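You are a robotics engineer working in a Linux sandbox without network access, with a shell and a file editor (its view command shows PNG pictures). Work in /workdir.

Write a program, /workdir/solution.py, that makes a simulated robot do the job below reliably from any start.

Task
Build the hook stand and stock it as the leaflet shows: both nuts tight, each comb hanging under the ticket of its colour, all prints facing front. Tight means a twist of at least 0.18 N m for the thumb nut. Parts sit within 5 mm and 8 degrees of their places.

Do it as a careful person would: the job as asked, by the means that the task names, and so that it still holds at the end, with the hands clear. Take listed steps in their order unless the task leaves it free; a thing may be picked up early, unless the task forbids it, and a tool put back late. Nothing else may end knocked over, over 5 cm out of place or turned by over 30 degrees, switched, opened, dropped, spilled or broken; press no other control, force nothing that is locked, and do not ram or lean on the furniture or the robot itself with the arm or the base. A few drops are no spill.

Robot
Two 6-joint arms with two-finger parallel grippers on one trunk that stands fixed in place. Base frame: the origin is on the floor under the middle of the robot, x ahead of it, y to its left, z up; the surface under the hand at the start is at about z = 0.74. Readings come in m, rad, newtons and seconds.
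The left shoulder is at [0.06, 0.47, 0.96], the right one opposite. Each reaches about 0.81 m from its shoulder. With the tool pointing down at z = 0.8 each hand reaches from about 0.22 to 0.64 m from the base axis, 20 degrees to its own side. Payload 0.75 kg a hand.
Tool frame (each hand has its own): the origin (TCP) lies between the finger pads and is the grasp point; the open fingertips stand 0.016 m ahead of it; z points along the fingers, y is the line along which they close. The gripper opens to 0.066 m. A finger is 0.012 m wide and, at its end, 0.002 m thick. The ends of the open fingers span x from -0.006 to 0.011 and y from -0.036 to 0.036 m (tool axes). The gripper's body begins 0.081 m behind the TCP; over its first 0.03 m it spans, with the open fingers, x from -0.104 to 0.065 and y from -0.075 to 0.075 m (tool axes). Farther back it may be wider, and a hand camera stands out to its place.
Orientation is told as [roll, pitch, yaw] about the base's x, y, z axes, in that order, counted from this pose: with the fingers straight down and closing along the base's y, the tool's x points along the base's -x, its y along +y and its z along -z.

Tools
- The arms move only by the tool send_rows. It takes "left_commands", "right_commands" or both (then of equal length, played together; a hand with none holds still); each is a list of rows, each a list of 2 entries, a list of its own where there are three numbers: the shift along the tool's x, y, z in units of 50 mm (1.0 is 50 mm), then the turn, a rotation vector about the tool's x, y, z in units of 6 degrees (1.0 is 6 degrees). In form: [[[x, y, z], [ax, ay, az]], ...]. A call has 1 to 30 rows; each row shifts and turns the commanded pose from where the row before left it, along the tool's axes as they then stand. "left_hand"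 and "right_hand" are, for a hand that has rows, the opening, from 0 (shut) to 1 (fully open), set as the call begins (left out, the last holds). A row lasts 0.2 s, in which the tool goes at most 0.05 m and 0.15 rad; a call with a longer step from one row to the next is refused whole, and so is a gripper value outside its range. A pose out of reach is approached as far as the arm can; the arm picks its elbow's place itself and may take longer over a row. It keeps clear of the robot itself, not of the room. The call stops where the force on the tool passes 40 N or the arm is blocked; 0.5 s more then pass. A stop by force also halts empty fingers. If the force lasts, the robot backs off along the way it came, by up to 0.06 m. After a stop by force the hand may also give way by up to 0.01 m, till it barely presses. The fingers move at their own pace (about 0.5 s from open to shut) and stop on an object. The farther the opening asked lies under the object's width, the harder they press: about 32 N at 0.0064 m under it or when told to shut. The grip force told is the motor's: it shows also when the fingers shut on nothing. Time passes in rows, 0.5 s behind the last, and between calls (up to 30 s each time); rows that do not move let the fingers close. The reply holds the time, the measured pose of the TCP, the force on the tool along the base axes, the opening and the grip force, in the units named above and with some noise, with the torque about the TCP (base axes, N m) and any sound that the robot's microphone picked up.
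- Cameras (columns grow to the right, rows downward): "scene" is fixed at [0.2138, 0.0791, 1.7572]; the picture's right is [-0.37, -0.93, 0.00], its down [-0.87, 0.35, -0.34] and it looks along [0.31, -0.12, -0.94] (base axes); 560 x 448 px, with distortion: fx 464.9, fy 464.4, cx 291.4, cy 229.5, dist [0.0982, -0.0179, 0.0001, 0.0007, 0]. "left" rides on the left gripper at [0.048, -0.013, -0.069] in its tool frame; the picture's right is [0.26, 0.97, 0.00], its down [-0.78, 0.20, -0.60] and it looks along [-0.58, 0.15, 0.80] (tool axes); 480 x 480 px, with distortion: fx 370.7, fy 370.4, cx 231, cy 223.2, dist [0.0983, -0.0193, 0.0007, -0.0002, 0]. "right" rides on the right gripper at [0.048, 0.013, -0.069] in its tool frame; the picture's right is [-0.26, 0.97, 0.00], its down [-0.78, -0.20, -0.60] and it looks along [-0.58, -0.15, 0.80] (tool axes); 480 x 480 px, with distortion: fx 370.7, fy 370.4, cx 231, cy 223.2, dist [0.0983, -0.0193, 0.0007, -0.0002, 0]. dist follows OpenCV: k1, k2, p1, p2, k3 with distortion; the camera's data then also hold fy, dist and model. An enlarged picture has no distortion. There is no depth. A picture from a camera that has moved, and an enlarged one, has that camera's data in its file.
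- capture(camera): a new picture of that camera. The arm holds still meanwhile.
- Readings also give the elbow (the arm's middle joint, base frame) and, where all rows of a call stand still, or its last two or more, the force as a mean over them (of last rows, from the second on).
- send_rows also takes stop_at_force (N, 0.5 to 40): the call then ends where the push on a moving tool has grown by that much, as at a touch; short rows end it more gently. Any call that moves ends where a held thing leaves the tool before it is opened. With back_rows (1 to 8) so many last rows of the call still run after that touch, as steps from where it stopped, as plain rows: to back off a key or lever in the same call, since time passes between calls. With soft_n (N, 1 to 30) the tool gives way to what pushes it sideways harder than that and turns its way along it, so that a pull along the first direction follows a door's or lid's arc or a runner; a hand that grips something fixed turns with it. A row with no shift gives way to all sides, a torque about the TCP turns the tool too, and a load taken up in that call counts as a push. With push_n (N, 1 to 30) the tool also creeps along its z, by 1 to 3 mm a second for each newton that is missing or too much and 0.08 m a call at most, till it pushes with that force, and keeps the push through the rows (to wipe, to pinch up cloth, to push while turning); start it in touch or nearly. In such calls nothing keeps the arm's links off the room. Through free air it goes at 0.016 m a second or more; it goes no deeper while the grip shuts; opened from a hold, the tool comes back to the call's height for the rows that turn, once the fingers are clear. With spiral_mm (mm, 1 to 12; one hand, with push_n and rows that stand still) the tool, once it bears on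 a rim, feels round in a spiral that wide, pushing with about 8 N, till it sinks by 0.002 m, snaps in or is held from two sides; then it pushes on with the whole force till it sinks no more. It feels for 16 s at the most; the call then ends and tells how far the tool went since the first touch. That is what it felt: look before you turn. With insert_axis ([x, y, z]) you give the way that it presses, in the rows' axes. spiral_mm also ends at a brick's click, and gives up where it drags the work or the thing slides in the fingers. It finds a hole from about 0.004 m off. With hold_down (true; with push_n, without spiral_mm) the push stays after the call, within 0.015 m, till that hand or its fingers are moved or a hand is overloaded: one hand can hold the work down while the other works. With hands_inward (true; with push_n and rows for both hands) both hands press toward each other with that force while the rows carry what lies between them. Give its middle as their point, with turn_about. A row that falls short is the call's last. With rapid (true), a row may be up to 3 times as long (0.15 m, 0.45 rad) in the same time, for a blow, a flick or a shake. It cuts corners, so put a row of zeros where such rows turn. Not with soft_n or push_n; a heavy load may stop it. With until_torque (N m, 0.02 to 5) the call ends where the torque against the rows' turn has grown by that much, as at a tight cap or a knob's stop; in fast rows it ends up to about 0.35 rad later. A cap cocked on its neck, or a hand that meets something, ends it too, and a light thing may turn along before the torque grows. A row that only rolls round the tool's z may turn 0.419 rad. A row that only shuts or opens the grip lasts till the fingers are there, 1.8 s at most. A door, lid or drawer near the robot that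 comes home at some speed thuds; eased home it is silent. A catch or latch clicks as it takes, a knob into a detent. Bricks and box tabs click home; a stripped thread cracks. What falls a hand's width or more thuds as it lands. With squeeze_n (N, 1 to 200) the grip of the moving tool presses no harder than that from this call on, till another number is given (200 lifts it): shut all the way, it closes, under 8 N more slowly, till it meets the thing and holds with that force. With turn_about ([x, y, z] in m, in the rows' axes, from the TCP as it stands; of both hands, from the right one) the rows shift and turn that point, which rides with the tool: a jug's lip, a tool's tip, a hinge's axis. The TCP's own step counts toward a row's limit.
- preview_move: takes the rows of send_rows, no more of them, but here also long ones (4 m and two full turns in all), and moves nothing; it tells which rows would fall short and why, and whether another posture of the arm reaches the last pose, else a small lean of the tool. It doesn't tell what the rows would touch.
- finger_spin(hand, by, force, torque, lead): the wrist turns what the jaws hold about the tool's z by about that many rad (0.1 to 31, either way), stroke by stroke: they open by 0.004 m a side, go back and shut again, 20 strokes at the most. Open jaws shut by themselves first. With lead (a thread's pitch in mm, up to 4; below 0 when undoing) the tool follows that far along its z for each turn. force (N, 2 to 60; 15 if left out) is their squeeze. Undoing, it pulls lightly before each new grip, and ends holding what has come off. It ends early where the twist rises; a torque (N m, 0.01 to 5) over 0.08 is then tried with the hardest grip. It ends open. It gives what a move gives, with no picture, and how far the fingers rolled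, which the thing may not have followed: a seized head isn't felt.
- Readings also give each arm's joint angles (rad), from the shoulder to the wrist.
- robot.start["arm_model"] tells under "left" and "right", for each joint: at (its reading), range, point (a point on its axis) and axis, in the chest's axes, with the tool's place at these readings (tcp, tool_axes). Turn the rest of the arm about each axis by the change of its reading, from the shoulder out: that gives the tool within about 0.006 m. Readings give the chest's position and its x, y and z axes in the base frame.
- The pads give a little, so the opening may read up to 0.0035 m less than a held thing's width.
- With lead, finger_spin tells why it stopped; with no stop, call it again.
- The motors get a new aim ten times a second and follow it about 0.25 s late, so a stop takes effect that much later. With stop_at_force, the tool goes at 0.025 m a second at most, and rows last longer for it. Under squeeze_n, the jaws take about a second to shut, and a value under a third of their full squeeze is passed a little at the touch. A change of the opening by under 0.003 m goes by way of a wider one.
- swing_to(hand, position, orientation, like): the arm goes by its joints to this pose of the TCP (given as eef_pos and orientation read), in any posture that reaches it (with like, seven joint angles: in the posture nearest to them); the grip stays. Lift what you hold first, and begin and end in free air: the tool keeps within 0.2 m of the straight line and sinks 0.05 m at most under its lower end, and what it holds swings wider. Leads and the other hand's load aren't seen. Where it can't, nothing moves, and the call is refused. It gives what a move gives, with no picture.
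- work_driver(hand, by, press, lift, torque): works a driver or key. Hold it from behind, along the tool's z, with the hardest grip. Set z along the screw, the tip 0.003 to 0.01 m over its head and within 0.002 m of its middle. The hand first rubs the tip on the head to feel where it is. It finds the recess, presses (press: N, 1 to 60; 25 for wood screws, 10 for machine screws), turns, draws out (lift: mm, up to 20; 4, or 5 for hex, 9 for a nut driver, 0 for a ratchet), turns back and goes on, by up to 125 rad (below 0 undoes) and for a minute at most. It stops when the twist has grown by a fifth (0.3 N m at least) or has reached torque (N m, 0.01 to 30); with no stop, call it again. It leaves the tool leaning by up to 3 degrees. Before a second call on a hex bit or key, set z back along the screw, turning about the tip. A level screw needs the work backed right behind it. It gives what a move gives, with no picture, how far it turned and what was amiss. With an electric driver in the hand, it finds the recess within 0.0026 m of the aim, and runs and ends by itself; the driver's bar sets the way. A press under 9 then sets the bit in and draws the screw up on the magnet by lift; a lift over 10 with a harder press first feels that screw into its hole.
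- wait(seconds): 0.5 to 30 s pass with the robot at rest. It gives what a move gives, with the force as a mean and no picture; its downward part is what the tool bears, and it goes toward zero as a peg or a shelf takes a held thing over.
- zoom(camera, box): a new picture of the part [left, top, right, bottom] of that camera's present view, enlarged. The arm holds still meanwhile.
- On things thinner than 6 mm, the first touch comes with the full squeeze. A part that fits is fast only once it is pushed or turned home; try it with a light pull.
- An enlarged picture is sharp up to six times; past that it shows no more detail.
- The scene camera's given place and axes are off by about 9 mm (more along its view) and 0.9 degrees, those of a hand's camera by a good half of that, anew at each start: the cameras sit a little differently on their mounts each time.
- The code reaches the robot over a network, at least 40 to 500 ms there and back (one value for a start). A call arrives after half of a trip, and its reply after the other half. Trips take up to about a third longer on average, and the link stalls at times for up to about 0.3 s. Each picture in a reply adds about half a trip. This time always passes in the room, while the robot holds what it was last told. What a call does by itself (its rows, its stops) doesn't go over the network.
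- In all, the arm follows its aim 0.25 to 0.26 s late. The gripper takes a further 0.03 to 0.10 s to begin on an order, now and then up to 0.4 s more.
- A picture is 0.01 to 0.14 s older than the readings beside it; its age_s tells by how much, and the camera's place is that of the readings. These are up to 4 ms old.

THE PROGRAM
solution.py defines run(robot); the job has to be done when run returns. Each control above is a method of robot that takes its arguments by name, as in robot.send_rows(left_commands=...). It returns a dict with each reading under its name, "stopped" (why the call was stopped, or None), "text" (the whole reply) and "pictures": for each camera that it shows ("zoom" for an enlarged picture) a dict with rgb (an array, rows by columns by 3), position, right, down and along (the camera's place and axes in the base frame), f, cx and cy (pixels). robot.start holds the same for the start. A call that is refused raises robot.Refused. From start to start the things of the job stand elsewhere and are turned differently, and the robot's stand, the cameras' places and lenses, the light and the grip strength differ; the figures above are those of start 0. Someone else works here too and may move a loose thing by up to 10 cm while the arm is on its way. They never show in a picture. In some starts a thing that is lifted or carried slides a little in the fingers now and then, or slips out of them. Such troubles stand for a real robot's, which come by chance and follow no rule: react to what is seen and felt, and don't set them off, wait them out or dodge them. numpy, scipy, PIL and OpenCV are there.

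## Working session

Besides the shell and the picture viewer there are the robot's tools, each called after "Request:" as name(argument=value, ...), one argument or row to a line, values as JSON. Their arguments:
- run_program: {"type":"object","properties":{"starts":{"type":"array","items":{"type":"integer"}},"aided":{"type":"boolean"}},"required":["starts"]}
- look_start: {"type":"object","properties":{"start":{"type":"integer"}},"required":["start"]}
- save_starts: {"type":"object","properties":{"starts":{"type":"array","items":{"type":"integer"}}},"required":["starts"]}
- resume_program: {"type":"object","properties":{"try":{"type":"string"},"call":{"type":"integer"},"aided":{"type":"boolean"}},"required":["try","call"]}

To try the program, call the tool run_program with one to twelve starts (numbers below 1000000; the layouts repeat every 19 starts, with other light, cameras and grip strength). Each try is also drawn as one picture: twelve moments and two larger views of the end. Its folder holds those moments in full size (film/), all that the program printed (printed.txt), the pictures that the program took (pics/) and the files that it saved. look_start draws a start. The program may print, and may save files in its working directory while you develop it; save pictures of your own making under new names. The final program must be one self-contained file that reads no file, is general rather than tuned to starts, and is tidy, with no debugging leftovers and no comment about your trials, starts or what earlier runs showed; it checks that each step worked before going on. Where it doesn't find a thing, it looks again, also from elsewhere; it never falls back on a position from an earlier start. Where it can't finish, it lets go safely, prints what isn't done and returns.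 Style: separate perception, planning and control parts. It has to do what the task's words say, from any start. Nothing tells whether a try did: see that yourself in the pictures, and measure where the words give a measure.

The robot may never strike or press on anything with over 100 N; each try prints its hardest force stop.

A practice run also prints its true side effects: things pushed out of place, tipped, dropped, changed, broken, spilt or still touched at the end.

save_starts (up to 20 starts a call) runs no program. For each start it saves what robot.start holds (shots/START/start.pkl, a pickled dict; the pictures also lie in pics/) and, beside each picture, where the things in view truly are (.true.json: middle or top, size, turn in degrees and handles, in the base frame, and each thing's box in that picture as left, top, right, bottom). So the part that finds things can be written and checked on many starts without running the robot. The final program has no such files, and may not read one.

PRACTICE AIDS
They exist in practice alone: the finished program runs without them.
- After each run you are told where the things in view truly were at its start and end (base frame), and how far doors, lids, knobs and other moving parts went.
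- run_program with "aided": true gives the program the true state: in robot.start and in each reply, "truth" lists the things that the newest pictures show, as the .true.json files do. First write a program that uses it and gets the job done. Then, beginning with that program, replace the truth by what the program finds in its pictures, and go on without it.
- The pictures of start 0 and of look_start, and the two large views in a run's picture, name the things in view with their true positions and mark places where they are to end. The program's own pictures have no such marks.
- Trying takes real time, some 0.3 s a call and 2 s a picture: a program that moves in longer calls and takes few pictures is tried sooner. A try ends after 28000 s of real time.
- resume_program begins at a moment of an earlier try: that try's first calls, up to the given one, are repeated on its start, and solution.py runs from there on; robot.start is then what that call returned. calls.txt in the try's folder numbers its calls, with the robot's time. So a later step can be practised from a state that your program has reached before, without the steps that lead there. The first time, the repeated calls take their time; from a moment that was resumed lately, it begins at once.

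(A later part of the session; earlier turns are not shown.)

```bash
cd /workdir; cat src/f_arm.py; cat dev/hooks.py
```

```text
# ======================================================================================
# Control: the arms
# ======================================================================================

class Links:
    """Kinematics of an arm with waist, shoulder, elbow and a wrist whose three axes meet."""

    def __init__(self, model, chest):
        self.used = [i for i, (low, high) in enumerate(model["range"]) if high > low]
        points, axes, angles = (np.array(model[key])[self.used] for key in ("point", "axis", "at"))
        self.signs = np.where([True, False, False, True, False, True], np.sign(axes[0, 2]), 1.0)
        self.limits = np.array(model["range"])[self.used]
        self.shoulder = points[1] + chest
        upper = points[2] - points[1]
        self.upper, self.fore = np.linalg.norm(upper), np.linalg.norm(points[4] - points[2])
        self.hand = np.linalg.norm(model["tcp"] - points[4])
        self.crook = np.arctan2(upper @ about_z(angles[0] * self.signs[0])[:, 0], upper[2]) - angles[1]

    def chain(self, joints):
        """Poses of the upper arm, the forearm and the tool."""
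        waist = about_z(joints[0])
        upper, fore = waist @ about_y(joints[1] + self.crook), waist @ about_y(joints[1] + joints[2])
        tool = fore @ about_z(joints[3]) @ about_y(joints[4]) @ about_z(joints[5])
        elbow = self.shoulder + upper[:, 2] * self.upper
        tcp = elbow + fore[:, 2] * self.fore + tool[:, 2] * self.hand
        return pose(self.shoulder, upper), pose(elbow, fore), pose(tcp, tool)

    def tool(self, joints):
        return self.chain(joints)[2]

    def jacobian(self, joints):
        upper, fore, tool = self.chain(joints)
        axes = np.array([UP, upper[:3, 1], fore[:3, 1], fore[:3, 2], fore[:3, :3] @ about_z(joints[3])[:, 1], tool[:3, 2]])
        levers = [tool[:3, 3] - self.shoulder] * 2 + [tool[:3, 3] - fore[:3, 3]] + [tool[:3, 2] * self.hand] * 3
        return np.hstack([cross(axes, np.array(levers)), axes]).T

    def joints_for(self, T):
        """The postures with the elbow up and the wrist bent down; the arm is straight if a pose is too far."""
        x, y, z = np.moveaxis(T[..., :3, 3] - T[..., :3, 2] * self.hand - self.shoulder, -1, 0)
        cosine = (x * x + y * y + z * z - self.upper ** 2 - self.fore ** 2) / (2 * self.upper * self.fore)
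        waist, bend = np.arctan2(y, x), np.arccos(np.clip(cosine, -1, 1))
        lean = (np.arctan2(np.hypot(x, y), z)
                - np.arctan2(self.fore * np.sin(bend), self.upper + self.fore * np.cos(bend)))
        cw, sw, cp, sp = (f(angle)[..., None] for angle in (waist, lean + bend) for f in (np.cos, np.sin))
        outward, sideways = cw * T[..., 0, :3] + sw * T[..., 1, :3], cw * T[..., 1, :3] - sw * T[..., 0, :3]
        across, along = cp * outward - sp * T[..., 2, :3], sp * outward + cp * T[..., 2, :3]
        return np.stack([waist, lean - self.crook, bend + self.crook, np.arctan2(sideways[..., 2], across[..., 2]),
                         np.arccos(np.clip(along[..., 2], -1, 1)), np.arctan2(along[..., 1], -along[..., 0])], -1)

    def strain(self, joints):
        """0 for an easy posture, 1 where the arm is as stretched or a joint as far turned as may be used."""
        margins = np.minimum(joints - self.limits[:, 0], self.limits[:, 1] - joints).min(-1)
        return np.max([(1.0 - joints[..., 2] + self.crook) / 0.6, (0.6 - joints[..., 4]) / 0.35,
                       (0.4 - margins) / 0.3, (np.abs(joints[..., 3]) - 1.3) / 0.8, 0 * margins], 0)

    def slack(self, joints):
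        """How far each joint's command must run ahead before it turns; the shoulder's grows with its load."""
        reach = self.upper * np.sin(joints[1] + self.crook) + self.fore * np.sin(joints[1] + joints[2])
        return np.array([2.6, 5.8 + 31 * abs(reach), 8.0, 3.0, 4.3, 3.3]) * 1e-3


class Calibration:
    """Where the tool truly is for a reading: joint offsets, sag and the arm's place, learnt from pictures."""
    NOISE = doubt(0.8, 0.15).sizes

    def __init__(self, links):
        self.links = links
        self.values = np.zeros(19)
        root = doubt((12, 12, 3), (0.3, 0.3, 0.7)).sizes
        self.covariance = np.diag(np.concatenate([[0.025] * 6, [0.02] * 4, root, [0.4 * DEG] * 3]) ** 2)
        self.last, self.rest = np.full(6, 9.0), np.zeros(6)

    def loads(self, joints):
        """What the offsets and the weight of the outer arm add to each joint, for each of their values."""
        drop = self.links.jacobian(joints)[2]
        return np.hstack([np.eye(6), np.diag(-drop / [1, 0.5, 0.3, 0.2, 0.2, 1])[:, 1:5]])

    def offsets(self, joints):
        nearness = np.exp(-np.sum((joints - self.last) ** 2) / 0.3)
        return self.loads(joints) @ self.values[:10] + self.rest * nearness

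    def mounts(self):
        shoulder = pose(self.links.shoulder)
        return twisted(shoulder, self.values[10:16]) @ inv(shoulder), pose(rotation=rot(self.values[16:]))

    def chain(self, joints):
        (root, tip), (upper, fore, tool) = self.mounts(), self.links.chain(joints + self.offsets(joints))
        return root @ upper, root @ fore, root @ tool @ tip

    def tool(self, joints):
        return self.chain(joints)[2]

    def true_joints(self, T):
        root, tip = self.mounts()
        return self.links.joints_for(inv(root) @ T @ inv(tip))

    def joints_for(self, T):
        """What the joints read when the tool is truly at this pose."""
        joints = true = self.true_joints(T)
        for _ in range(2):
            joints = true - self.offsets(joints)
        return joints

    def effects(self, joints):
        T, root = self.tool(joints), np.eye(6)
        root[:3, 3:] = cross(np.eye(3), T[:3, 3] - self.links.shoulder).T
        return np.hstack([self.links.jacobian(joints) @ self.loads(joints), root, np.eye(6)[:, 3:] @ T[:3, :3]])

    def uncertainty(self, joints):
        """The doubt of the tool's place at a posture."""
        effects = np.kron(np.eye(2), self.tool(joints)[:3, :3].T) @ self.effects(joints)
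        return Doubt(np.sqrt(np.diag(effects @ self.covariance @ effects.T) + 2 * self.NOISE ** 2), np.eye(4))

    def learn(self, joints, seen, trusted):
        """Takes in the tool's place as seen; only a well seen place in a new posture teaches the whole model."""
        self.rest = np.zeros(6)
        if trusted and np.abs(joints - self.last).max() > 0.08:
            effects = self.effects(joints)
            gain = self.covariance @ effects.T @ np.linalg.inv(
                effects @ self.covariance @ effects.T + np.diag(self.NOISE ** 2))
            self.values += gain @ twist_between(self.tool(joints), seen)
            self.covariance -= gain @ effects @ self.covariance
        self.last = joints.copy()
        self.rest = wrap(self.true_joints(seen) - joints - self.offsets(joints))


class Arm:
    """One arm with its gripper and camera. Its frames tell where they truly are.

    The joints stop short of their command by their friction. So the command carries a lead in the sense in which
    each joint is to turn, and the lag that the last moves have shown. While its fingers are at a part, opening is
    how far they may open there; dock is the place that a held part is going into or out of.
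    """
    FULL_WIDTH = 0.066
    STILL = [[0.0, 0.0, 0.0], [0.0, 0.0, 0.0]]

    def __init__(self, robot, side):
        self.robot, self.side, self.sign = robot, side, 1 if side == "left" else -1
        self.links = Links(robot.start["arm_model"][side], np.array(robot.start["chest position"]))
        self.calibration = Calibration(self.links)
        self.hand = Frame(f"{side} hand", np.eye(4), None, SHAPES[f"{side} hand"])
        self.fingers = [Frame(name, np.eye(4), self.hand, SHAPES[name]) for name in ("first finger", "second finger")]
        self.limbs = [Frame(name, np.eye(4), None, SHAPES[name]) for name in ("upper arm", "forearm")]
        self.joints = self.width = self.reply = self.held = self.dock = self.opening = None
        self.command = self.sense = self.lag = self.lag_variance = None
        self.read(robot.start)
        self.forget_command()
        self.told_mount = inv(self.links.tool(self.joints)) @ camera_pose(robot.start["pictures"][side])
        self.camera = Frame(f"{side} camera", self.told_mount, self.hand)

    @property
    def body(self):
        return self.limbs + [self.hand] + self.fingers

    @property
    def lead(self):
        return self.sense * self.links.slack(self.joints)

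    def strain(self, T):
        return self.links.strain(self.calibration.true_joints(T))

    @contextlib.contextmanager
    def imagined(self, T):
        """Lets the arm's frames stand for a while as if the open hand were at this pose."""
        real = self.joints, self.width
        self.joints, self.width = self.calibration.joints_for(T), self.FULL_WIDTH
        self.place_frames()
        try:
            yield
        finally:
            self.joints, self.width = real
            self.place_frames()

    def read(self, reply):
        """Takes the joint angles from a reply, made finer by the tool's pose that it tells."""
        roll, pitch, yaw = reply[f"{self.side}_orientation"]
        told = pose(reply[f"{self.side}_eef_pos"], about_z(yaw) @ about_y(pitch) @ rot([roll, 0, 0]) @ about_y(np.pi))
        self.width, self.reply = reply[f"{self.side}_width"], reply
        self.match(np.array(reply[f"{self.side}_joint angles"])[self.links.used] * self.links.signs, told, 8.0)

    def read_picture(self, picture):
        """Joints creep while they wait; a picture tells where they have got to."""
        self.match(self.joints, camera_pose(picture) @ inv(self.told_mount), 2.0)

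    def match(self, joints, told, weight):
        weights = np.repeat([weight, 1.0], 3)
        jacobian = self.links.jacobian(joints) * weights[:, None]
        error = twist_between(self.links.tool(joints), told) * weights
        self.joints = joints + np.linalg.solve(jacobian.T @ jacobian + 0.003 * weight * np.eye(6), jacobian.T @ error)
        self.place_frames()

    def place_frames(self):
        self.limbs[0].local, self.limbs[1].local, self.hand.local = self.calibration.chain(self.joints)
        for finger, sign in zip(self.fingers, (1, -1)):
            finger.local = pose((0, sign * self.width / 2, 0))

    def rows_to(self, aim, pace=1.0):
        """Rows that take the motors' command straight to these joint angles."""
        poses = [self.links.tool(joints) for joints in np.linspace(self.command, aim, 9)]
        shift, turn = np.max([gap_between(a, b) for a, b in zip(poses, poses[1:])], 0) * 8
        count = int(max(shift / 0.044, turn / 0.135) / pace) + 1
        poses = [self.links.tool(joints) for joints in np.linspace(self.command, aim, count + 1)]
        self.command = np.array(aim)
        steps = [inv(a) @ b for a, b in zip(poses, poses[1:])]
        return [[(step[:3, 3] / 0.05).tolist(), (rotvec(step[:3, :3]) / (6 * DEG)).tolist()] for step in steps]

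    def send(self, rows, width=None, **options):
        if width is not None:
            options[f"{self.side}_hand"] = float(np.clip(width / self.FULL_WIDTH, 0, 1))
        for first in range(0, len(rows), 30):
            self.read(self.robot.send_rows(**{f"{self.side}_commands": rows[first:first + 30]}, **options))
            if self.reply["stopped"]:
                self.forget_command()
                raise Trouble(f"the {self.side} arm was stopped: {self.reply['stopped']}")

    def forget_command(self):
        self.command, self.sense, self.lag, self.lag_variance = self.joints.copy(), np.zeros(6), np.zeros(6), 1e-4

    def learn_lag(self, turned):
        """A joint that has turned shows its lag, give or take its stickiness; one that has not only bounds it."""
        behind, slack, way = self.command - self.joints, self.links.slack(self.joints), np.linalg.norm(turned)
        sense = np.where(np.abs(self.sense) == 1, self.sense, np.sign(turned))
        shown = np.where(np.abs(turned) > 1.5e-3, behind - sense * slack, np.clip(self.lag, behind - slack, behind + slack))
        variance = self.lag_variance + 0.0006 ** 2 + (0.02 * way) ** 2
        gain = variance / (variance + 0.0025 ** 2 + (0.015 * way) ** 2)
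        self.lag, self.lag_variance = self.lag + gain * (shown - self.lag), (1 - gain) * variance

    def set_width(self, width, **options):
        self.send([self.STILL], width, **options)
        self.lag_variance += 0.002 ** 2

    def shut(self, squeeze=200):
        self.set_width(0.0, squeeze_n=squeeze)

    def roll(self, goal, step=0.41, **options):
        """Turns the last joint alone to this angle; tells whether a rise in the torque ended that early."""
        angle = goal - self.command[5]
        count = int(abs(angle) / step) + 1
        rows = [[[0.0, 0.0, 0.0], [0.0, 0.0, angle / count / (6 * DEG)]]] * count
        self.command[5], self.sense[5] = goal, np.sign(angle)
        try:
            self.send(rows, **options)
        except Trouble:
            if "torque" not in self.reply["stopped"]:
                raise
        return bool(self.reply["stopped"])

    def lead_for(self, joints, change):
        """The lead for a change that ends at this posture; a joint that is to stand still is given less of it."""
        self.sense = np.where(np.abs(change) > 1e-3, np.sign(change), self.sense / 2)
        return self.sense * self.links.slack(joints)

    def follow(self, path, pace=1.0, width=None):
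        """Goes through these postures; joints that turn back first take up their slack."""
        rows, start, last, lead = [], self.joints, self.joints, self.lead
        for joints in path:
            before, lead = lead, self.lead_for(joints, joints - last)
            if np.abs(lead - before).max() > 0.01 and np.abs(joints - last).max() > 0.01:
                rows += self.rows_to(last + self.lag + self.sense * self.links.slack(last))
            self.lag = self.lag * np.exp(-np.sum((joints - last) ** 2))
            rows += self.rows_to(joints + self.lag + lead, pace)
            last = joints
        self.send(rows + [self.STILL] * (len(rows) > 4), width)
        self.learn_lag(self.joints - start)

    def line(self, *poses):
        """Postures along straight lines from the hand's place through these poses."""
        path, last = [], self.hand.world
        for T in poses:
            twist = twist_between(last, T)
            count = int(max(np.linalg.norm(twist[:3]) / 0.02, np.linalg.norm(twist[3:]) / 0.1)) + 1
            path += [self.calibration.joints_for(twisted(last, twist * k / count)) for k in range(1, count + 1)]
            last = T
        path = np.array(path)
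        if self.links.strain(path).max() > 1.5 or np.abs(np.diff([self.joints, *path], axis=0)).max() > 0.8:
            raise Trouble(f"the {self.side} arm cannot go straight there")
        return path

    def step_to(self, T, point=PINCH, lean=0.5 * DEG):
        """A short move that puts a point of the hand right and leaves a slight lean as it is; gives the miss."""
        now, aim = self.hand.world, apply(T, point)
        turn = twist_between(now, T)[3:]
        rotation = rot(turn * (np.linalg.norm(turn) > lean)) @ now[:3, :3]
        self.follow(self.line(pose(aim - rotation @ point, rotation)), 0.5)
        return aim - apply(self.hand.world, point)

    def creep(self, poses, point=PINCH, lean=0.5 * DEG):
        """Steps through these poses, and gives up if the hand is held back."""
        lag, shortfalls = self.lag, 0
        for T in poses:
            way = unit(apply(T, point) - apply(self.hand.world, point))
            miss = self.step_to(T, point, lean)
            shortfalls = shortfalls + 1 if miss @ way > 5 * MM else 0
            if shortfalls > 1 or np.linalg.norm(miss) > 15 * MM:
                self.ease(lag)
                raise Trouble(f"something is in the way of the {self.side} hand")

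    def ease(self, lag):
        """Takes back the push that has built up since the command had this lag."""
        self.lag, self.sense = lag, self.sense / 2
        self.send(self.rows_to(self.joints + self.lead + lag))


def steer(aims):
    """Sends each arm's command toward its pose in one call; what the arms fall short by is left as a pull."""
    rows = {}
    for arm, T in aims.items():
        joints = arm.calibration.joints_for(T)
        lead = arm.lead_for(joints, joints - (arm.command - arm.lead - arm.lag))
        rows[arm] = arm.rows_to(joints + lead + arm.lag, 0.15)
    count = max(map(len, rows.values()))
    reply = arm.robot.send_rows(**{f"{arm.side}_commands": own + [arm.STILL] * (count - len(own))
                                   for arm, own in rows.items()})
    for arm in aims:
        arm.read(reply)
        if reply["stopped"]:
            arm.forget_command()
    return not reply["stopped"]


# ---------------------------------------------------------------- development only
import pickle, time, io, os, traceback
np.set_printoptions(precision=1, suppress=True, linewidth=220)
U = np.array([1e3, 1e3, 1e3, 57.3, 57.3, 57.3])
DEV = dict(calls=0, looks=0, truth={}, t=0.0, t0=time.time(), job=None, save=True)


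class _P(pickle.Pickler):
    def persistent_id(self, o):
        if isinstance(o, type) and globals().get(o.__name__) is o and o.__module__ == Frame.__module__: return ("class", o.__name__)
        if isinstance(o, Shape):
            for k, v in SHAPES.items():
                if v is o: return ("shape", k)
        if isinstance(o, Spy): return ("robot", 0)
        if o is DEV["job"].mishaps: return ("dict", 1)
        if isinstance(o, np.ndarray) and o.ndim == 3 and o.shape[0] > 300 and o.shape[1] > 300 and o.dtype == np.float32:
            return ("image", DEV.setdefault("images", {}).get(id(o)))
        if o is DEV["job"].planner.grasp_sets: return ("dict", 0)


def dump(name, what):
    with open(name, "wb") as f: _P(f).dump(what)


def undump(name, robot=None):
    class _U(pickle.Unpickler):
        def persistent_load(self, p):
            k, v = p
            if k == "image" and name.startswith("/tmp/dry"): return None
            if k == "image":
                import glob
                files = sorted((f for f in glob.glob(os.path.dirname(name) + "/pics/*.png") if "/000_" not in f), key=lambda f: int(os.path.basename(f).split("_")[0]))
                first = min(int(m.split("_")[0]) for m in [os.path.basename(f) for f in files]) if files else 0
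                calls = open(os.path.dirname(name) + "/calls.txt").read().splitlines() if os.path.exists(os.path.dirname(name) + "/calls.txt") else []
                import re
                log = open(os.path.dirname(name) + "/log.txt").read(); c0 = int(re.match(r"\[(\d+)", log).group(1))
                if c0 > 10 and any(l.split()[0] == str(c0) and l.split()[-1] in ("zoom", "capture") for l in calls): files = files[1:]
                f = v and int(v.split("_")[0]) < len(files) and files[int(v.split("_")[0])]
                if not f or not os.path.exists(f): return None
                return cv2.GaussianBlur(cv2.imread(f)[..., ::-1].astype(np.float32), (0, 0), 0.8)
            return {"class": lambda: globals()[v], "shape": lambda: SHAPES[v], "robot": lambda: robot, "dict": dict}[k]()
    r = _U(open(name, "rb")).load()
    for a in (r[0] if isinstance(r, tuple) else r).arms:
        if "lead" in a.__dict__: del a.__dict__["lead"]; a.sense, a.lag_variance = np.zeros(6), 1e-4
    return r


class Spy:
    Refused = None
    def __init__(self, robot):
        self.robot, self.start, self.Refused = robot, robot.start, robot.Refused
        self.note(robot.start)
    def note(self, r):
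        DEV["t"] = r.get("time_s", DEV["t"])
        if r.get("truth"):
            DEV["truth"] = r["truth"]; things = r["truth"]["things"] if isinstance(r["truth"], dict) else r["truth"]
            old = DEV.setdefault("old", [])
            for t in things:
                if "centre" not in t: continue
                same = [o for o in old if o["name"] == t["name"]]
                d = [np.linalg.norm(np.subtract(o["centre"], t["centre"])) for o in same]
                if d and min(d) < 0.0016: continue
                if d and min(d) < 0.02: old.remove(same[int(np.argmin(d))])
                if DEV["calls"] > DEV.get("first", 0): say("  truth", t["name"], np.array(t["centre"]) * 1e3, t.get("yaw"), t.get("tilt"), f"moved {min(d) * 1e3:.0f}" if d else "")
                old.append(t)
    def __getattr__(self, name):
        def call(**kw):
            r = getattr(self.robot, name)(**kw)
            DEV["calls"] += 1; self.note(r)
            if r.get("pictures"):
                DEV["pics"] = DEV.get("pics", -1) + 1
                DEV["last_pic"] = f"{DEV['pics']:03d}_{next(iter(r['pictures']))}.png"
            if r.get("stopped") and "torque grew" not in r["stopped"]: say("STOPPED", name, r["stopped"])
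            for line in r["text"].splitlines():
                if "sound" in line.lower() or "heard" in line.lower() or "microphone" in line.lower(): say("SOUND", line)
            if name in ("finger_spin",) or "push_n" in kw: say(name, {k: v for k, v in kw.items() if "commands" not in k}, "|".join(l for l in r["text"].splitlines() if not l.startswith(("left_", "right_", "chest", "time_s"))))
            return r
        return call


def say(*a):
    print(f"[{DEV['calls']} {DEV['t']:.0f}s {time.time() - DEV['t0']:.0f}r]", *a, flush=True)


def wrap_(cls, name):
    def deco(f):
        old = getattr(cls, name)
        setattr(cls, name, lambda self, *a, **k: f(old, self, *a, **k))
    return deco


def brief(T): return np.r_[T[:3, 3] * 1e3, yaw_of(T) / DEG, tilt_of(T) / DEG]


@wrap_(Eyes, "take")
def _(old, self, arm, reply):
    v = old(self, arm, reply); v.name = DEV.get("last_pic"); DEV.setdefault("images", {})[id(v.image)] = v.name
    return v


@wrap_(Eyes, "measure")
def _(old, self, views, focus=(), scale=1.0):
    DEV["looks"] += 1; n = DEV["looks"]; t = time.process_time()
    if DEV["save"]: dump(f"look{n:03d}.pkl", (DEV["job"], views, focus, scale))
    frames = [a.hand for a in self.arms] + [p for p in dict.fromkeys([*focus, self.world.base]) if p.parent]
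    before = [f.local for f in frames]
    fit = old(self, views, focus, scale); DEV["fit"] = fit
    moves = [f"{f.name} {twist_between(b, f.local) * U}" for f, b in zip(frames, before) if np.abs(b - f.local).max() > 2e-4]
    say(f" look{n} x{scale}", " ".join(f"{getattr(v, 'name', '')[:-4]}:{fit.support(view=v):.2f}/{fit.count(view=v)}" for v in views),
        "|", " ".join(f"{p.name}:{fit.seen[p]:.2f}/{fit.count(p)}" for p in focus), "|", "; ".join(moves), f"{time.process_time() - t:.1f}s")
    return fit


@wrap_(Eyes, "search")
def _(old, self, views, part, *a):
    t = time.process_time(); DEV["looks"] += 1
    if DEV["save"]: dump(f"look{DEV['looks']:03d}.pkl", (DEV["job"], views, part, None))
    r = old(self, views, part, *a); say(f" search{DEV['looks']}", part.name, round(r, 2), r and brief(part.world), f"{time.process_time() - t:.1f}s"); return r


@wrap_(Hands, "carry")
def _(old, self, m):
    H, P = m.part.world @ m.grasp, m.place.pose() @ m.grasp
    say("CARRY", m.part.name, m.arm.side, f"cost {m.cost:.2f} width {m.width * 1e3:.0f} open {np.array(m.openings) * 1e3} from", brief(m.part.world), "to", brief(m.place.pose()),
        "depth", round(m.place.depth * 1e3), "z", H[:3, 2] * 10, P[:3, 2] * 10, "xz", H[2, 0].round(1), f"strain {m.arm.strain(H):.2f} {m.arm.strain(P):.2f}")
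    old(self, m)
    say(" done; misfit", np.array(m.place.misfit(m.part)) * [1e3, 57.3], m.part.seated)


@wrap_(Arm, "step_to")
def _(old, self, T, point=PINCH, *a):
    r = old(self, T, point, *a); p = self.held; place = DEV.get("place")
    extra = f"s {place.progress(p) * 1e3:.1f} off {Hands.offsets(p, place).ravel() * 1e3}" if p and place and p.kind != "base" else ""
    say("   step err", (apply(self.hand.world, point) - apply(T, point)) * 1e3, f"{gap_between(T, self.hand.world)[1] / DEG:.1f}d", "lag", self.lag * 1e3, "F", np.array(self.reply[self.side + "_ft_force"]), extra)
    return r


@wrap_(Arm, "roll")
def _(old, self, goal, *a, **k):
    j = self.joints[5]; r = old(self, goal, *a, **k); say(f"  roll {j:.2f} -> {self.joints[5]:.2f} of {goal:.2f}", k, r, self.reply[self.side + "_wrist_torque"][2]); return r


@wrap_(Arm, "set_width")
def _(old, self, w, **k):
    old(self, w, **k); say(f"  width {w * 1e3:.1f} -> {self.width * 1e3:.1f} force {self.reply[self.side + '_gripper_force']}")


for _n in ("insert", "set_down"):
    @wrap_(Hands, _n)
    def _(old, self, arm, part, place):
        DEV["place"] = place; return old(self, arm, part, place)


@wrap_(Hands, "watch")
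def _(old, self, arm, part, place, *a):
    old(self, arm, part, place, *a)
    say(f"  watch: s {place.progress(part) * 1e3:.1f} off", self.offsets(part, place).ravel() * 1e3, f"turn {place.misfit(part)[1] / DEG:.1f}", "spread", DEV["fit"].spread(part, place.parent, part.tips[0]) * U * 10)


for _n in ("path", "lookout", "route"):
    @wrap_(Planner, _n)
    def _(old, self, *a, _n=_n, **k):
        t = time.process_time(); r = old(self, *a, **k); t = time.process_time() - t
        if _n == "path": say("  path", a[0].side, r and len(r), a[3], f"{t:.1f}s")
        if _n == "lookout": say("  lookout", r is not None and (r @ a[0].camera.local)[:3, 3] * 1e3 - a[2].pose()[:3, 3] * 1e3, f"{t:.1f}s")
        if _n == "route": say(" route", a[0].name, r and round(r.cost, 2), f"{t:.1f}s")
        return r


def checkpoint(tag=""):
    dump(f"state{DEV['calls']:04d}.pkl", DEV["job"]); say("CHECKPOINT", DEV["calls"], tag)


def begin(robot, state=None):
    spy = Spy(robot)
    if state:
        DEV["job"] = job = undump(state, spy); DEV["calls"] = DEV["first"] = int(state[-8:-4])
        if not hasattr(job, "surveyed"):
            job.__dict__.update(move=None, doubted=set(), in_a_row=0, surveyed=True, uncalibrated=[], inspected=False)
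            job.planner.failed = []
            for a in job.arms: a.dock = a.opening = None
            for p in job.world.parts: p.seated = bool(p.place and p.place.depth and p.parent is not job.world.table)
        job.mishaps = Trouble, robot.Refused
        job.__dict__.setdefault("looked", True); job.__dict__.setdefault("loaded_slides", 0)
    else:
        DEV["job"] = job = Job(spy)
    return job


@wrap_(Job, "note")
def _(old, self, m):
    say("TROUBLE", repr(m), [f"{f.name}:{f.lineno}" for f in traceback.extract_tb(m.__traceback__) if f.name not in ("_", "<lambda>")][-4:])
    DEV["troubles"] = DEV.get("troubles", 0) + 1
    old(self, m)
    if DEV["troubles"] > DEV.get("most", 99) or self.in_a_row >= DEV.get("row", 99): raise Halt()


class Halt(Exception): pass


@wrap_(Eyes, "absent")
def _(old, self, views, part):
    r = old(self, views, part)
    if r: say("  absent", part.name)
    return r


_steer = steer
def steer(aims):
    r = _steer(aims)
    say("   steer", *[f"{a.side[0]} off {twist_between(a.hand.world, T)[[0, 1, 2, 5]] * U[[0, 1, 2, 5]]} F {np.array(a.reply[a.side + '_ft_force'])} w {a.width * 1e3:.0f}" for a, T in aims.items()])
    return r


@wrap_(Hands, "slide")
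def _(old, self, moves, way):
    say("SLIDE", brief(way[0]), "to", brief(way[-1]), [(m.arm.side, np.round(apply(m.grasp, PINCH) * 1e3).tolist(), m.grasp[:3, 2].round(1).tolist()) for m in moves])
    old(self, moves, way); say(" slid to", brief(self.world.base.world))


_print = print
def print(*a, **k):
    with open("log.txt", "a") as f: _print(*a, file=f)
    if not str(a[0]).startswith(("[", "Mishap")) or any(w in str(a[1:2]) for w in LOUD): _print(*a, **k)
LOUD = ("SOUND", "TROUBLE")


def verdict(job):
    """true places on the stand, from zooms (aided runs)"""
    w, e, seen, base = job.world, job.eyes, [], None
    if not w.base.parent: return
    for y in (150, 102, 34, -34, -102, -150):
        for z in (170, 30):
            DEV["truth"] = None; n, DEV["first"] = DEV.get("first", 0), 1e9
            e.zooms(None, [apply(w.base.world, np.array([20 if z > 50 else -50, y, z]) * MM)], 0.1) if z > 50 or y == 34 else 0; DEV["first"] = n
            t = DEV["truth"] or []
            for t in t["things"] if isinstance(t, dict) else t:
                if "centre" in t and not any(o["name"] == t["name"] and np.linalg.norm(np.subtract(o["centre"], t["centre"])) < 0.006 for o in seen): seen.append(t)
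    base = next((t for t in seen if t["name"] == "hook stand base"), None)
    if not base: return
    R, rows = about_z(-(base["yaw"] + 90) * DEG), {}
    for t in seen:
        p = R @ (np.subtract(t["centre"], base["centre"]) * 1e3) + [0, 0, 22]
        if t is not base: rows.setdefault(t["name"].split()[-1], []).append((-p[1], f"{t['name'][0] if t['name'].split()[-1] in ('comb', 'ticket') else ''}{p[0]:.0f},{p[1]:.0f},{p[2]:.0f} y{(t['yaw'] - base['yaw'] + 90) % 360 - 90:.0f} t{t['tilt']}"))
    print("TRUE base", base["centre"], base["yaw"], " | ".join(k + ": " + "; ".join(r for _, r in sorted(v)) for k, v in rows.items()))
```

```bash
cd /workdir; cat src/d_eyes.py
```

```text
# ======================================================================================
# Perception: keeping the world up to date with the robot's cameras
# ======================================================================================

class Eyes:
    """Takes pictures and measures from them where the kit, its parts and the hands are."""
    SEEN, SURE, CERTAIN, FIELD = 0.4, 0.55, 0.7, 0.13

    def __init__(self, robot, world, arms):
        self.robot, self.world, self.arms = robot, world, arms
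        pictures = robot.start["pictures"]
        self.scene_camera = Frame("scene camera", camera_pose(pictures["scene"]))
        self.lenses = {arm: View(pictures[arm.side], arm.camera) for arm in arms}
        self.lenses[None] = View(pictures["scene"], self.scene_camera)

    def scenery(self):
        return self.world.things() + [frame for arm in self.arms for frame in arm.body]

    def take(self, arm, reply):
        picture = next(iter(reply["pictures"].values()))
        if arm:
            arm.read_picture(picture)
        return View(picture, self.lenses[arm].camera)

    def capture(self, arm=None):
        """A whole picture of a hand's camera, or of the scene camera."""
        return self.take(arm, self.robot.capture(camera=arm.side if arm else "scene"))

    def box(self, arm, point, field):
        """The part of a camera's picture that shows a field of this width round a point."""
        lens = self.lenses[arm]
        depth = max(apply(inv(lens.camera.world), point)[2], 0.02)
        half = np.clip(field / depth * lens.focal[0] / lens.size[1], 1 / 6, 1) * lens.size / 2
        middle = np.clip(lens.project(point), half, lens.size - half)
        return np.concatenate([middle - half, middle + half])

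    def zooms(self, arm, points, field):
        """Enlarged pictures that together show those of the points which the camera can see."""
        views = []
        for point in points:
            if self.lenses[arm].shows(point) and not any(view.shows(point, 60) for view in views):
                box = np.round(self.box(arm, point, field)).astype(int).tolist()
                views.append(self.take(arm, self.robot.zoom(camera=arm.side if arm else "scene", box=box)))
        return views

    def foreseen(self, arm, points):
        """Views, without pictures, like those that enlarging these points would give."""
        lens, views = self.lenses[arm], []
        for point in points:
            if lens.shows(point) and not any(view.shows(point, 60) for view in views):
                box, view = self.box(arm, point, self.FIELD), copy.copy(lens)
                times = lens.size[0] / (box[2] - box[0])
                view.focal, view.centre = lens.focal * times, (lens.centre - box[:2]) * times
                view.field = lens.flats(box.reshape(2, 2))
                views.append(view)
        return views

    def doubt_of(self, part, scale=1.0):
        """How far a part may be from where it was last known: in the fingers, in a place, or lying loose."""
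        spin = np.array([0, 0, 15 * (part.kind == "nut")])
        if part.place is None:
            turn = spin + (1.2, 2.0 * scale, 1.2)
            return doubt(np.multiply((1.5, 0.5, 1.5), scale), turn, inv(part.local) @ pose(PINCH))
        if part.place.depth:
            sway = np.array([0.8, 0.8, 0]) * (part.kind == "bar")
            return doubt((sway + 0.7) * scale, spin + 1.5 * scale, pose(part.tips.mean(0)))
        level = inv(part.world) @ pose(apply(part.world, part.shape.balance))
        shift = 2.5 * scale
        turn = spin[2] or shift * MM / part.shape.radius / DEG
        if tilt_of(part.world) < 3 * DEG:
            return doubt((shift, shift, 0.2), (0.1, 0.1, turn), level)
        return doubt((shift, shift, 2.5), (5, 5, 1.5 * turn), level)

    def measure(self, views, focus=(), scale=1.0):
        """Fits the hands that took these views and the parts in focus to all that stands firm."""
        world = self.world
        arms = [arm for arm in self.arms if any(view.camera is arm.camera for view in views)]
        firm = [part for part in world.known() if part.place and (part.place.depth or part is world.base)]
        firm = [part for part in firm if any(Fit.in_sight(view, part) for view in views)]
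        loose = [part for part in focus if part not in firm or scale > 1]
        free = {part: self.doubt_of(part, 0.4 if part is world.base else 1.0) for part in firm}
        free.update({arm.hand: arm.calibration.uncertainty(arm.joints) for arm in arms})
        free.update({part: self.doubt_of(part, scale) for part in loose})
        if not free:
            raise Trouble("nothing known is in sight")
        order = [world.base] * (world.base in firm and world.base not in loose) + [arm.hand for arm in arms]
        order += [part for part in focus[::-1] if part in free and part not in order]
        before = {frame: frame.local for frame in free}
        fit = fit_in_turn(views, world.mats + list(dict.fromkeys(firm + loose)), self.scenery(), free, order)
        fit.seen = {part: fit.support(part) for part in {*focus, *firm}}
        for arm in arms:
            self.learn(arm, fit, [view for view in views if view.camera is arm.camera])
        for part in fit.seen:
            if not (part in focus or part is world.base) or not self.convinces(part, fit.seen[part]):
                part.local = before[part]
            world.settle(part)
        return fit

    def convinces(self, part, support):
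        """A part that is felt between the fingers need not be seen as well as others."""
        return support >= (self.SEEN if part.place else 0.25)

    def learn(self, arm, fit, views):
        support = max(fit.support(view=view) for view in views)
        if support > 0.3:
            sure = fit.spread(arm.hand, self.world.table, np.zeros(3)) < Calibration.NOISE * 1.5
            arm.calibration.learn(arm.joints, arm.hand.world, support > 0.45 and sure.all())
        arm.place_frames()

    def sight(self, views, part, carrier=None, or_at=None):
        """Measures a part, and what is to carry it; tells whether the part was seen.

        If it does not quite fit where it should be, it is sought more widely, and round another pose as well.
        """
        starts = [part.local] + ([] if or_at is None else [inv(part.parent.world) @ or_at])
        fit = self.measure(views, [part] + [carrier] * (carrier is not None))
        stand = [other for other in fit.seen if other is not part and self.world.base in other.chain()]
        for group, least in ((stand, 0.3), ([carrier] * (carrier is not None), 0.2)):
            counts = [fit.count(other) for other in group]
            if sum(counts) > 100 and np.average([fit.seen[other] for other in group], weights=counts) < least:
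                raise Missing(self.world.base if group is stand else carrier)
        best, local = fit.seen[part], part.local
        for part.local in starts:
            if best < self.SURE and (support := self.measure(views, [part], 3.5).seen[part]) > best + 0.06:
                best, local = support, part.local
        part.local = local
        return self.convinces(part, best)

    def follow_base(self, least):
        """Looks for the base, with all that it carries, round its last place; tells whether it was seen so well."""
        world, base, last = self.world, self.world.base, self.world.base.world
        views = self.zooms(None, [last[:3, 3]], 0.56)
        if self.search(views, base, [world.spot(last)]) > least and gap_between(last, base.world)[1] < 90 * DEG:
            return True
        world.lay(base, last)
        return False

    def calibrate(self, arm, looks):
        """Finds the camera's place on the hand from the open fingers, then the arm's errors from each look."""
        views = [view for view, _ in looks]
        fit = Fit(views, arm.fingers, arm.fingers, {arm.camera: doubt(3.3, 0.4)}).solve()
        now, supports = arm.joints, []
        for view, arm.joints in looks:
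            arm.place_frames()
            supports.append(self.measure([view]).support(view=view))
        arm.joints = now
        arm.place_frames()
        return fit.support() > 0.3 and np.median(supports) > 0.45

    def kit_guesses(self, view):
        """The likeliest poses of the kit, by the look of its two grey mats on the wooden table."""
        def warmth(colours):
            return np.float32(tones(colours).imag + 0.35 * np.log(colours.mean(-1) + 12))

        def grid(xs, ys):
            return np.stack(np.meshgrid(np.arange(*xs, 5 * MM), np.arange(*ys, 5 * MM), 0.0), -1)[:, :, 0]

        table, found = self.world.table, []
        ground, around = grid((0, 1.1), (-0.9, 0.9)) + UP * TABLE_HEIGHT, grid((-0.17, 0.27), (-0.5, 0.5))
        seen = warmth(view.sample(view.project(ground)))
        for yaw in range(-12, 13, 3):
            table.local = pose((0.42, 0, TABLE_HEIGHT), about_z(yaw * DEG))
            x, y, _ = np.moveaxis(around @ about_z(yaw * DEG) / MM, -1, 0)
            near = np.min([np.max([MAT_X[0] - x, x - MAT_X[1], low - y, y - high], 0) for low, high in MATS_Y], 0) < 35
            rays = apply(inv(view.camera.world), around[near] + table.local[:3, 3])
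            expected = warmth(Caster(view.camera.world, self.world.things()).cast(rays[:, :2] / rays[:, 2:])[1])
            pattern = np.zeros(near.shape, np.float32)
            pattern[near] = expected - expected.mean()
            scores = cv2.matchTemplate(seen, pattern, cv2.TM_CCORR)
            for row, column in np.argwhere(scores == cv2.dilate(scores, np.ones((9, 9)))):
                found.append((scores[row, column], pose(ground[row, column] - around[0, 0], about_z(yaw * DEG))))
        return distinct(found, 5, 0.03, 5 * DEG)

    def find_kit(self):
        """Finds the mats with what stands on them, and sets the scene camera right by them."""
        view, world, camera = self.capture(), self.world, self.scene_camera.local
        for kind in KINDS:
            for part, place in zip(world.of_kind(kind), world.holders(kind)):
                world.put(part, place)
        subjects, results = world.things()[1:], []
        free = {world.table: doubt((8, 8, 0.01), (0.01, 0.01, 1.5)), self.scene_camera: doubt((6, 6, 9), 0.7)}
        for world.table.local in self.kit_guesses(view):
            fit = Fit([view], subjects, self.scenery(), free).solve()
            results.append((fit.support(), fit.state()))
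            self.scene_camera.local = camera
        support, state = max(results, key=lambda result: result[0])
        if support < self.SEEN:
            raise Trouble("the kit's mats were not found")
        fit.restore(state)
        views = self.overview()
        Fit(views, subjects, self.scenery(), {self.scene_camera: doubt(4, 0.3)}).solve()
        return views

    def overview(self):
        """Enlarged pictures of the whole work place."""
        spots = apply(self.world.table.world, np.array([(40, 330, 20), (40, -10, 0), (30, -340, 20)]) * MM)
        return [view for spot in spots for view in self.zooms(None, [spot], 0.52)]

    def colour_shares(self, views, part, colours):
        """For each colour, how many pixels of the part's place show it, and how many pixels that place has."""
        pixels = []
        for view in views:
            rows, columns = np.nonzero(cv2.erode(silhouette(view, [(part.shape, part.world)]), np.ones((3, 3))))
            spots = np.column_stack([columns, rows])[::1 + len(rows) // 300]
            if len(spots):
                (own, paint), (scene, _) = (Caster(view.camera.world, things).cast(view.flats(spots))
                                            for things in ([part], self.scenery()))
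                spots = spots[(own < 8) & (own < scene + MM) & (likeness(paint, part.shape.colour) > 0)]
                pixels.append(view.image[spots[:, 1], spots[:, 0]] * colour_gain(view, self.scenery()))
        pixels = np.vstack([np.zeros((0, 3)), *pixels])
        return np.array([(likeness(pixels, colour) > 0).sum() for colour in colours]), len(pixels)

    def check_holders(self, views):
        """Sorts out which colour stands in which holder, and which holders are empty."""
        world = self.world
        for kind in ("comb", "ticket"):
            parts = world.of_kind(kind)
            places = [part.place for part in parts]
            counts = [self.colour_shares(views, part, COLOURS.values()) for part in parts]
            shares = np.array([count / (total + 10) for count, total in counts])
            order = max(itertools.permutations(range(len(parts))), key=lambda row: shares[row, range(len(row))].sum())
            for part, index in zip(parts, order):
                world.put(part, places[index])
        for part in world.known():
            if self.absent(views, part):
                world.lose(part)

    def absent(self, views, part):
        """Whether these views should show a part at its place and do not."""
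        fit = Fit(views, [part], self.scenery(), {part: self.doubt_of(part)}).solve()
        absent = fit.count() > 10 and fit.support() < self.SEEN
        if absent or part.place.depth:
            fit.restore(fit.priors)
        return absent

    def close_up(self, part):
        """Enlarged pictures of the scene camera that show a part."""
        return self.zooms(None, [apply(part.world, part.shape.middle)], max(3.5 * part.shape.radius, self.FIELD))

    def search(self, views, part, likely=()):
        """Looks for a part wherever it may sit or lie in these views; tells how well the best find fits them."""
        world, found = self.world, [(0.0, None, None)]
        world.lose(part)
        maps = [self.evidence(view, part) for view in views]

        def candidates():
            yield [place.rest or place for place in world.vacancies(part.kind)]
            for lies in [part.lies[:1]] if part is world.base else [part.lies[:1], part.lies[1:]]:
                yield [*likely, *(world.spot(T) for view, evidence in zip(views, maps)
                                  for T in sightings(view, evidence, part.shape, lies, world.ground))]

        for places in candidates():
            for place in places:
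                world.put(part, place)
                if all((earlier.misfit(part) > np.array([5 * MM, 9 * DEG])).any() for _, earlier, _ in found[1:]):
                    found.append((self.likelihood(views, part), place, part.world))
            world.lose(part)
            if part.kind != "hook" and max(entry[0] for entry in found) > self.CERTAIN:
                break
        score, place, T = max(found, key=lambda entry: entry[0])
        if score:
            world.put(part, place if place.depth else world.spot(T), T)
        return score

    def likelihood(self, views, part):
        """Fits a part to the views near its place; tells from 0 to 1 how well its edges and its colour show there."""
        fit = Fit(views, [part], self.scenery(), {part: self.doubt_of(part, 2.0)}).solve()
        if fit.support() < self.SEEN:
            return 0.0
        (count,), total = self.colour_shares(views, part, [part.shape.colour])
        return fit.support() * min(1, fit.count() / 30) * min(1, 0.5 + count / total) if count > 0.2 * total else 0.0

    def locate(self, views, part):
        """Searches these views of the scene camera; for a small part, enlargements of what could be that part."""
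        if part.shape.radius < 0.1:
            self.world.lose(part)
            found = [[view.on_level(blob, TABLE_HEIGHT + 10 * MM)
                      for blob in blobs(view, self.evidence(view, part), part.shape)] for view in views]
            spots = [spot for group in itertools.zip_longest(*found) for spot in group if spot is not None]
            views = self.zooms(None, spots[:5], max(3.5 * part.shape.radius, self.FIELD))
        return self.search(views, part)

    def evidence(self, view, part):
        """Where the picture has the part's colour on the table without a known thing to account for it."""
        world = self.world
        evidence = likeness(view.image * colour_gain(view, self.scenery()), part.shape.colour)
        known = [thing for thing in self.scenery() if thing is not world.table and thing not in world.mats]
        alike = [thing for thing in known if likeness(thing.shape.colour, part.shape.colour) > 0]
        hidden = silhouette(view, [(thing.shape, thing.world) for thing in known]) > 0
        evidence[hidden] = np.maximum(evidence[hidden], -0.15)
        evidence[cv2.dilate(silhouette(view, [(thing.shape, thing.world) for thing in alike]), np.ones((5, 5))) > 0] = -0.3
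        pixels = np.stack(np.meshgrid(*map(np.arange, view.size)), -1)
        x, y, _ = np.moveaxis(apply(inv(world.table.world), view.on_level(pixels, TABLE_HEIGHT + 10 * MM)) / MM, -1, 0)
        evidence[(x < TABLE_FRONT - 10) | (x > 265) | (y < TABLE_END - 5) | (y > 530)] = -0.3
        return np.float32(evidence)
```

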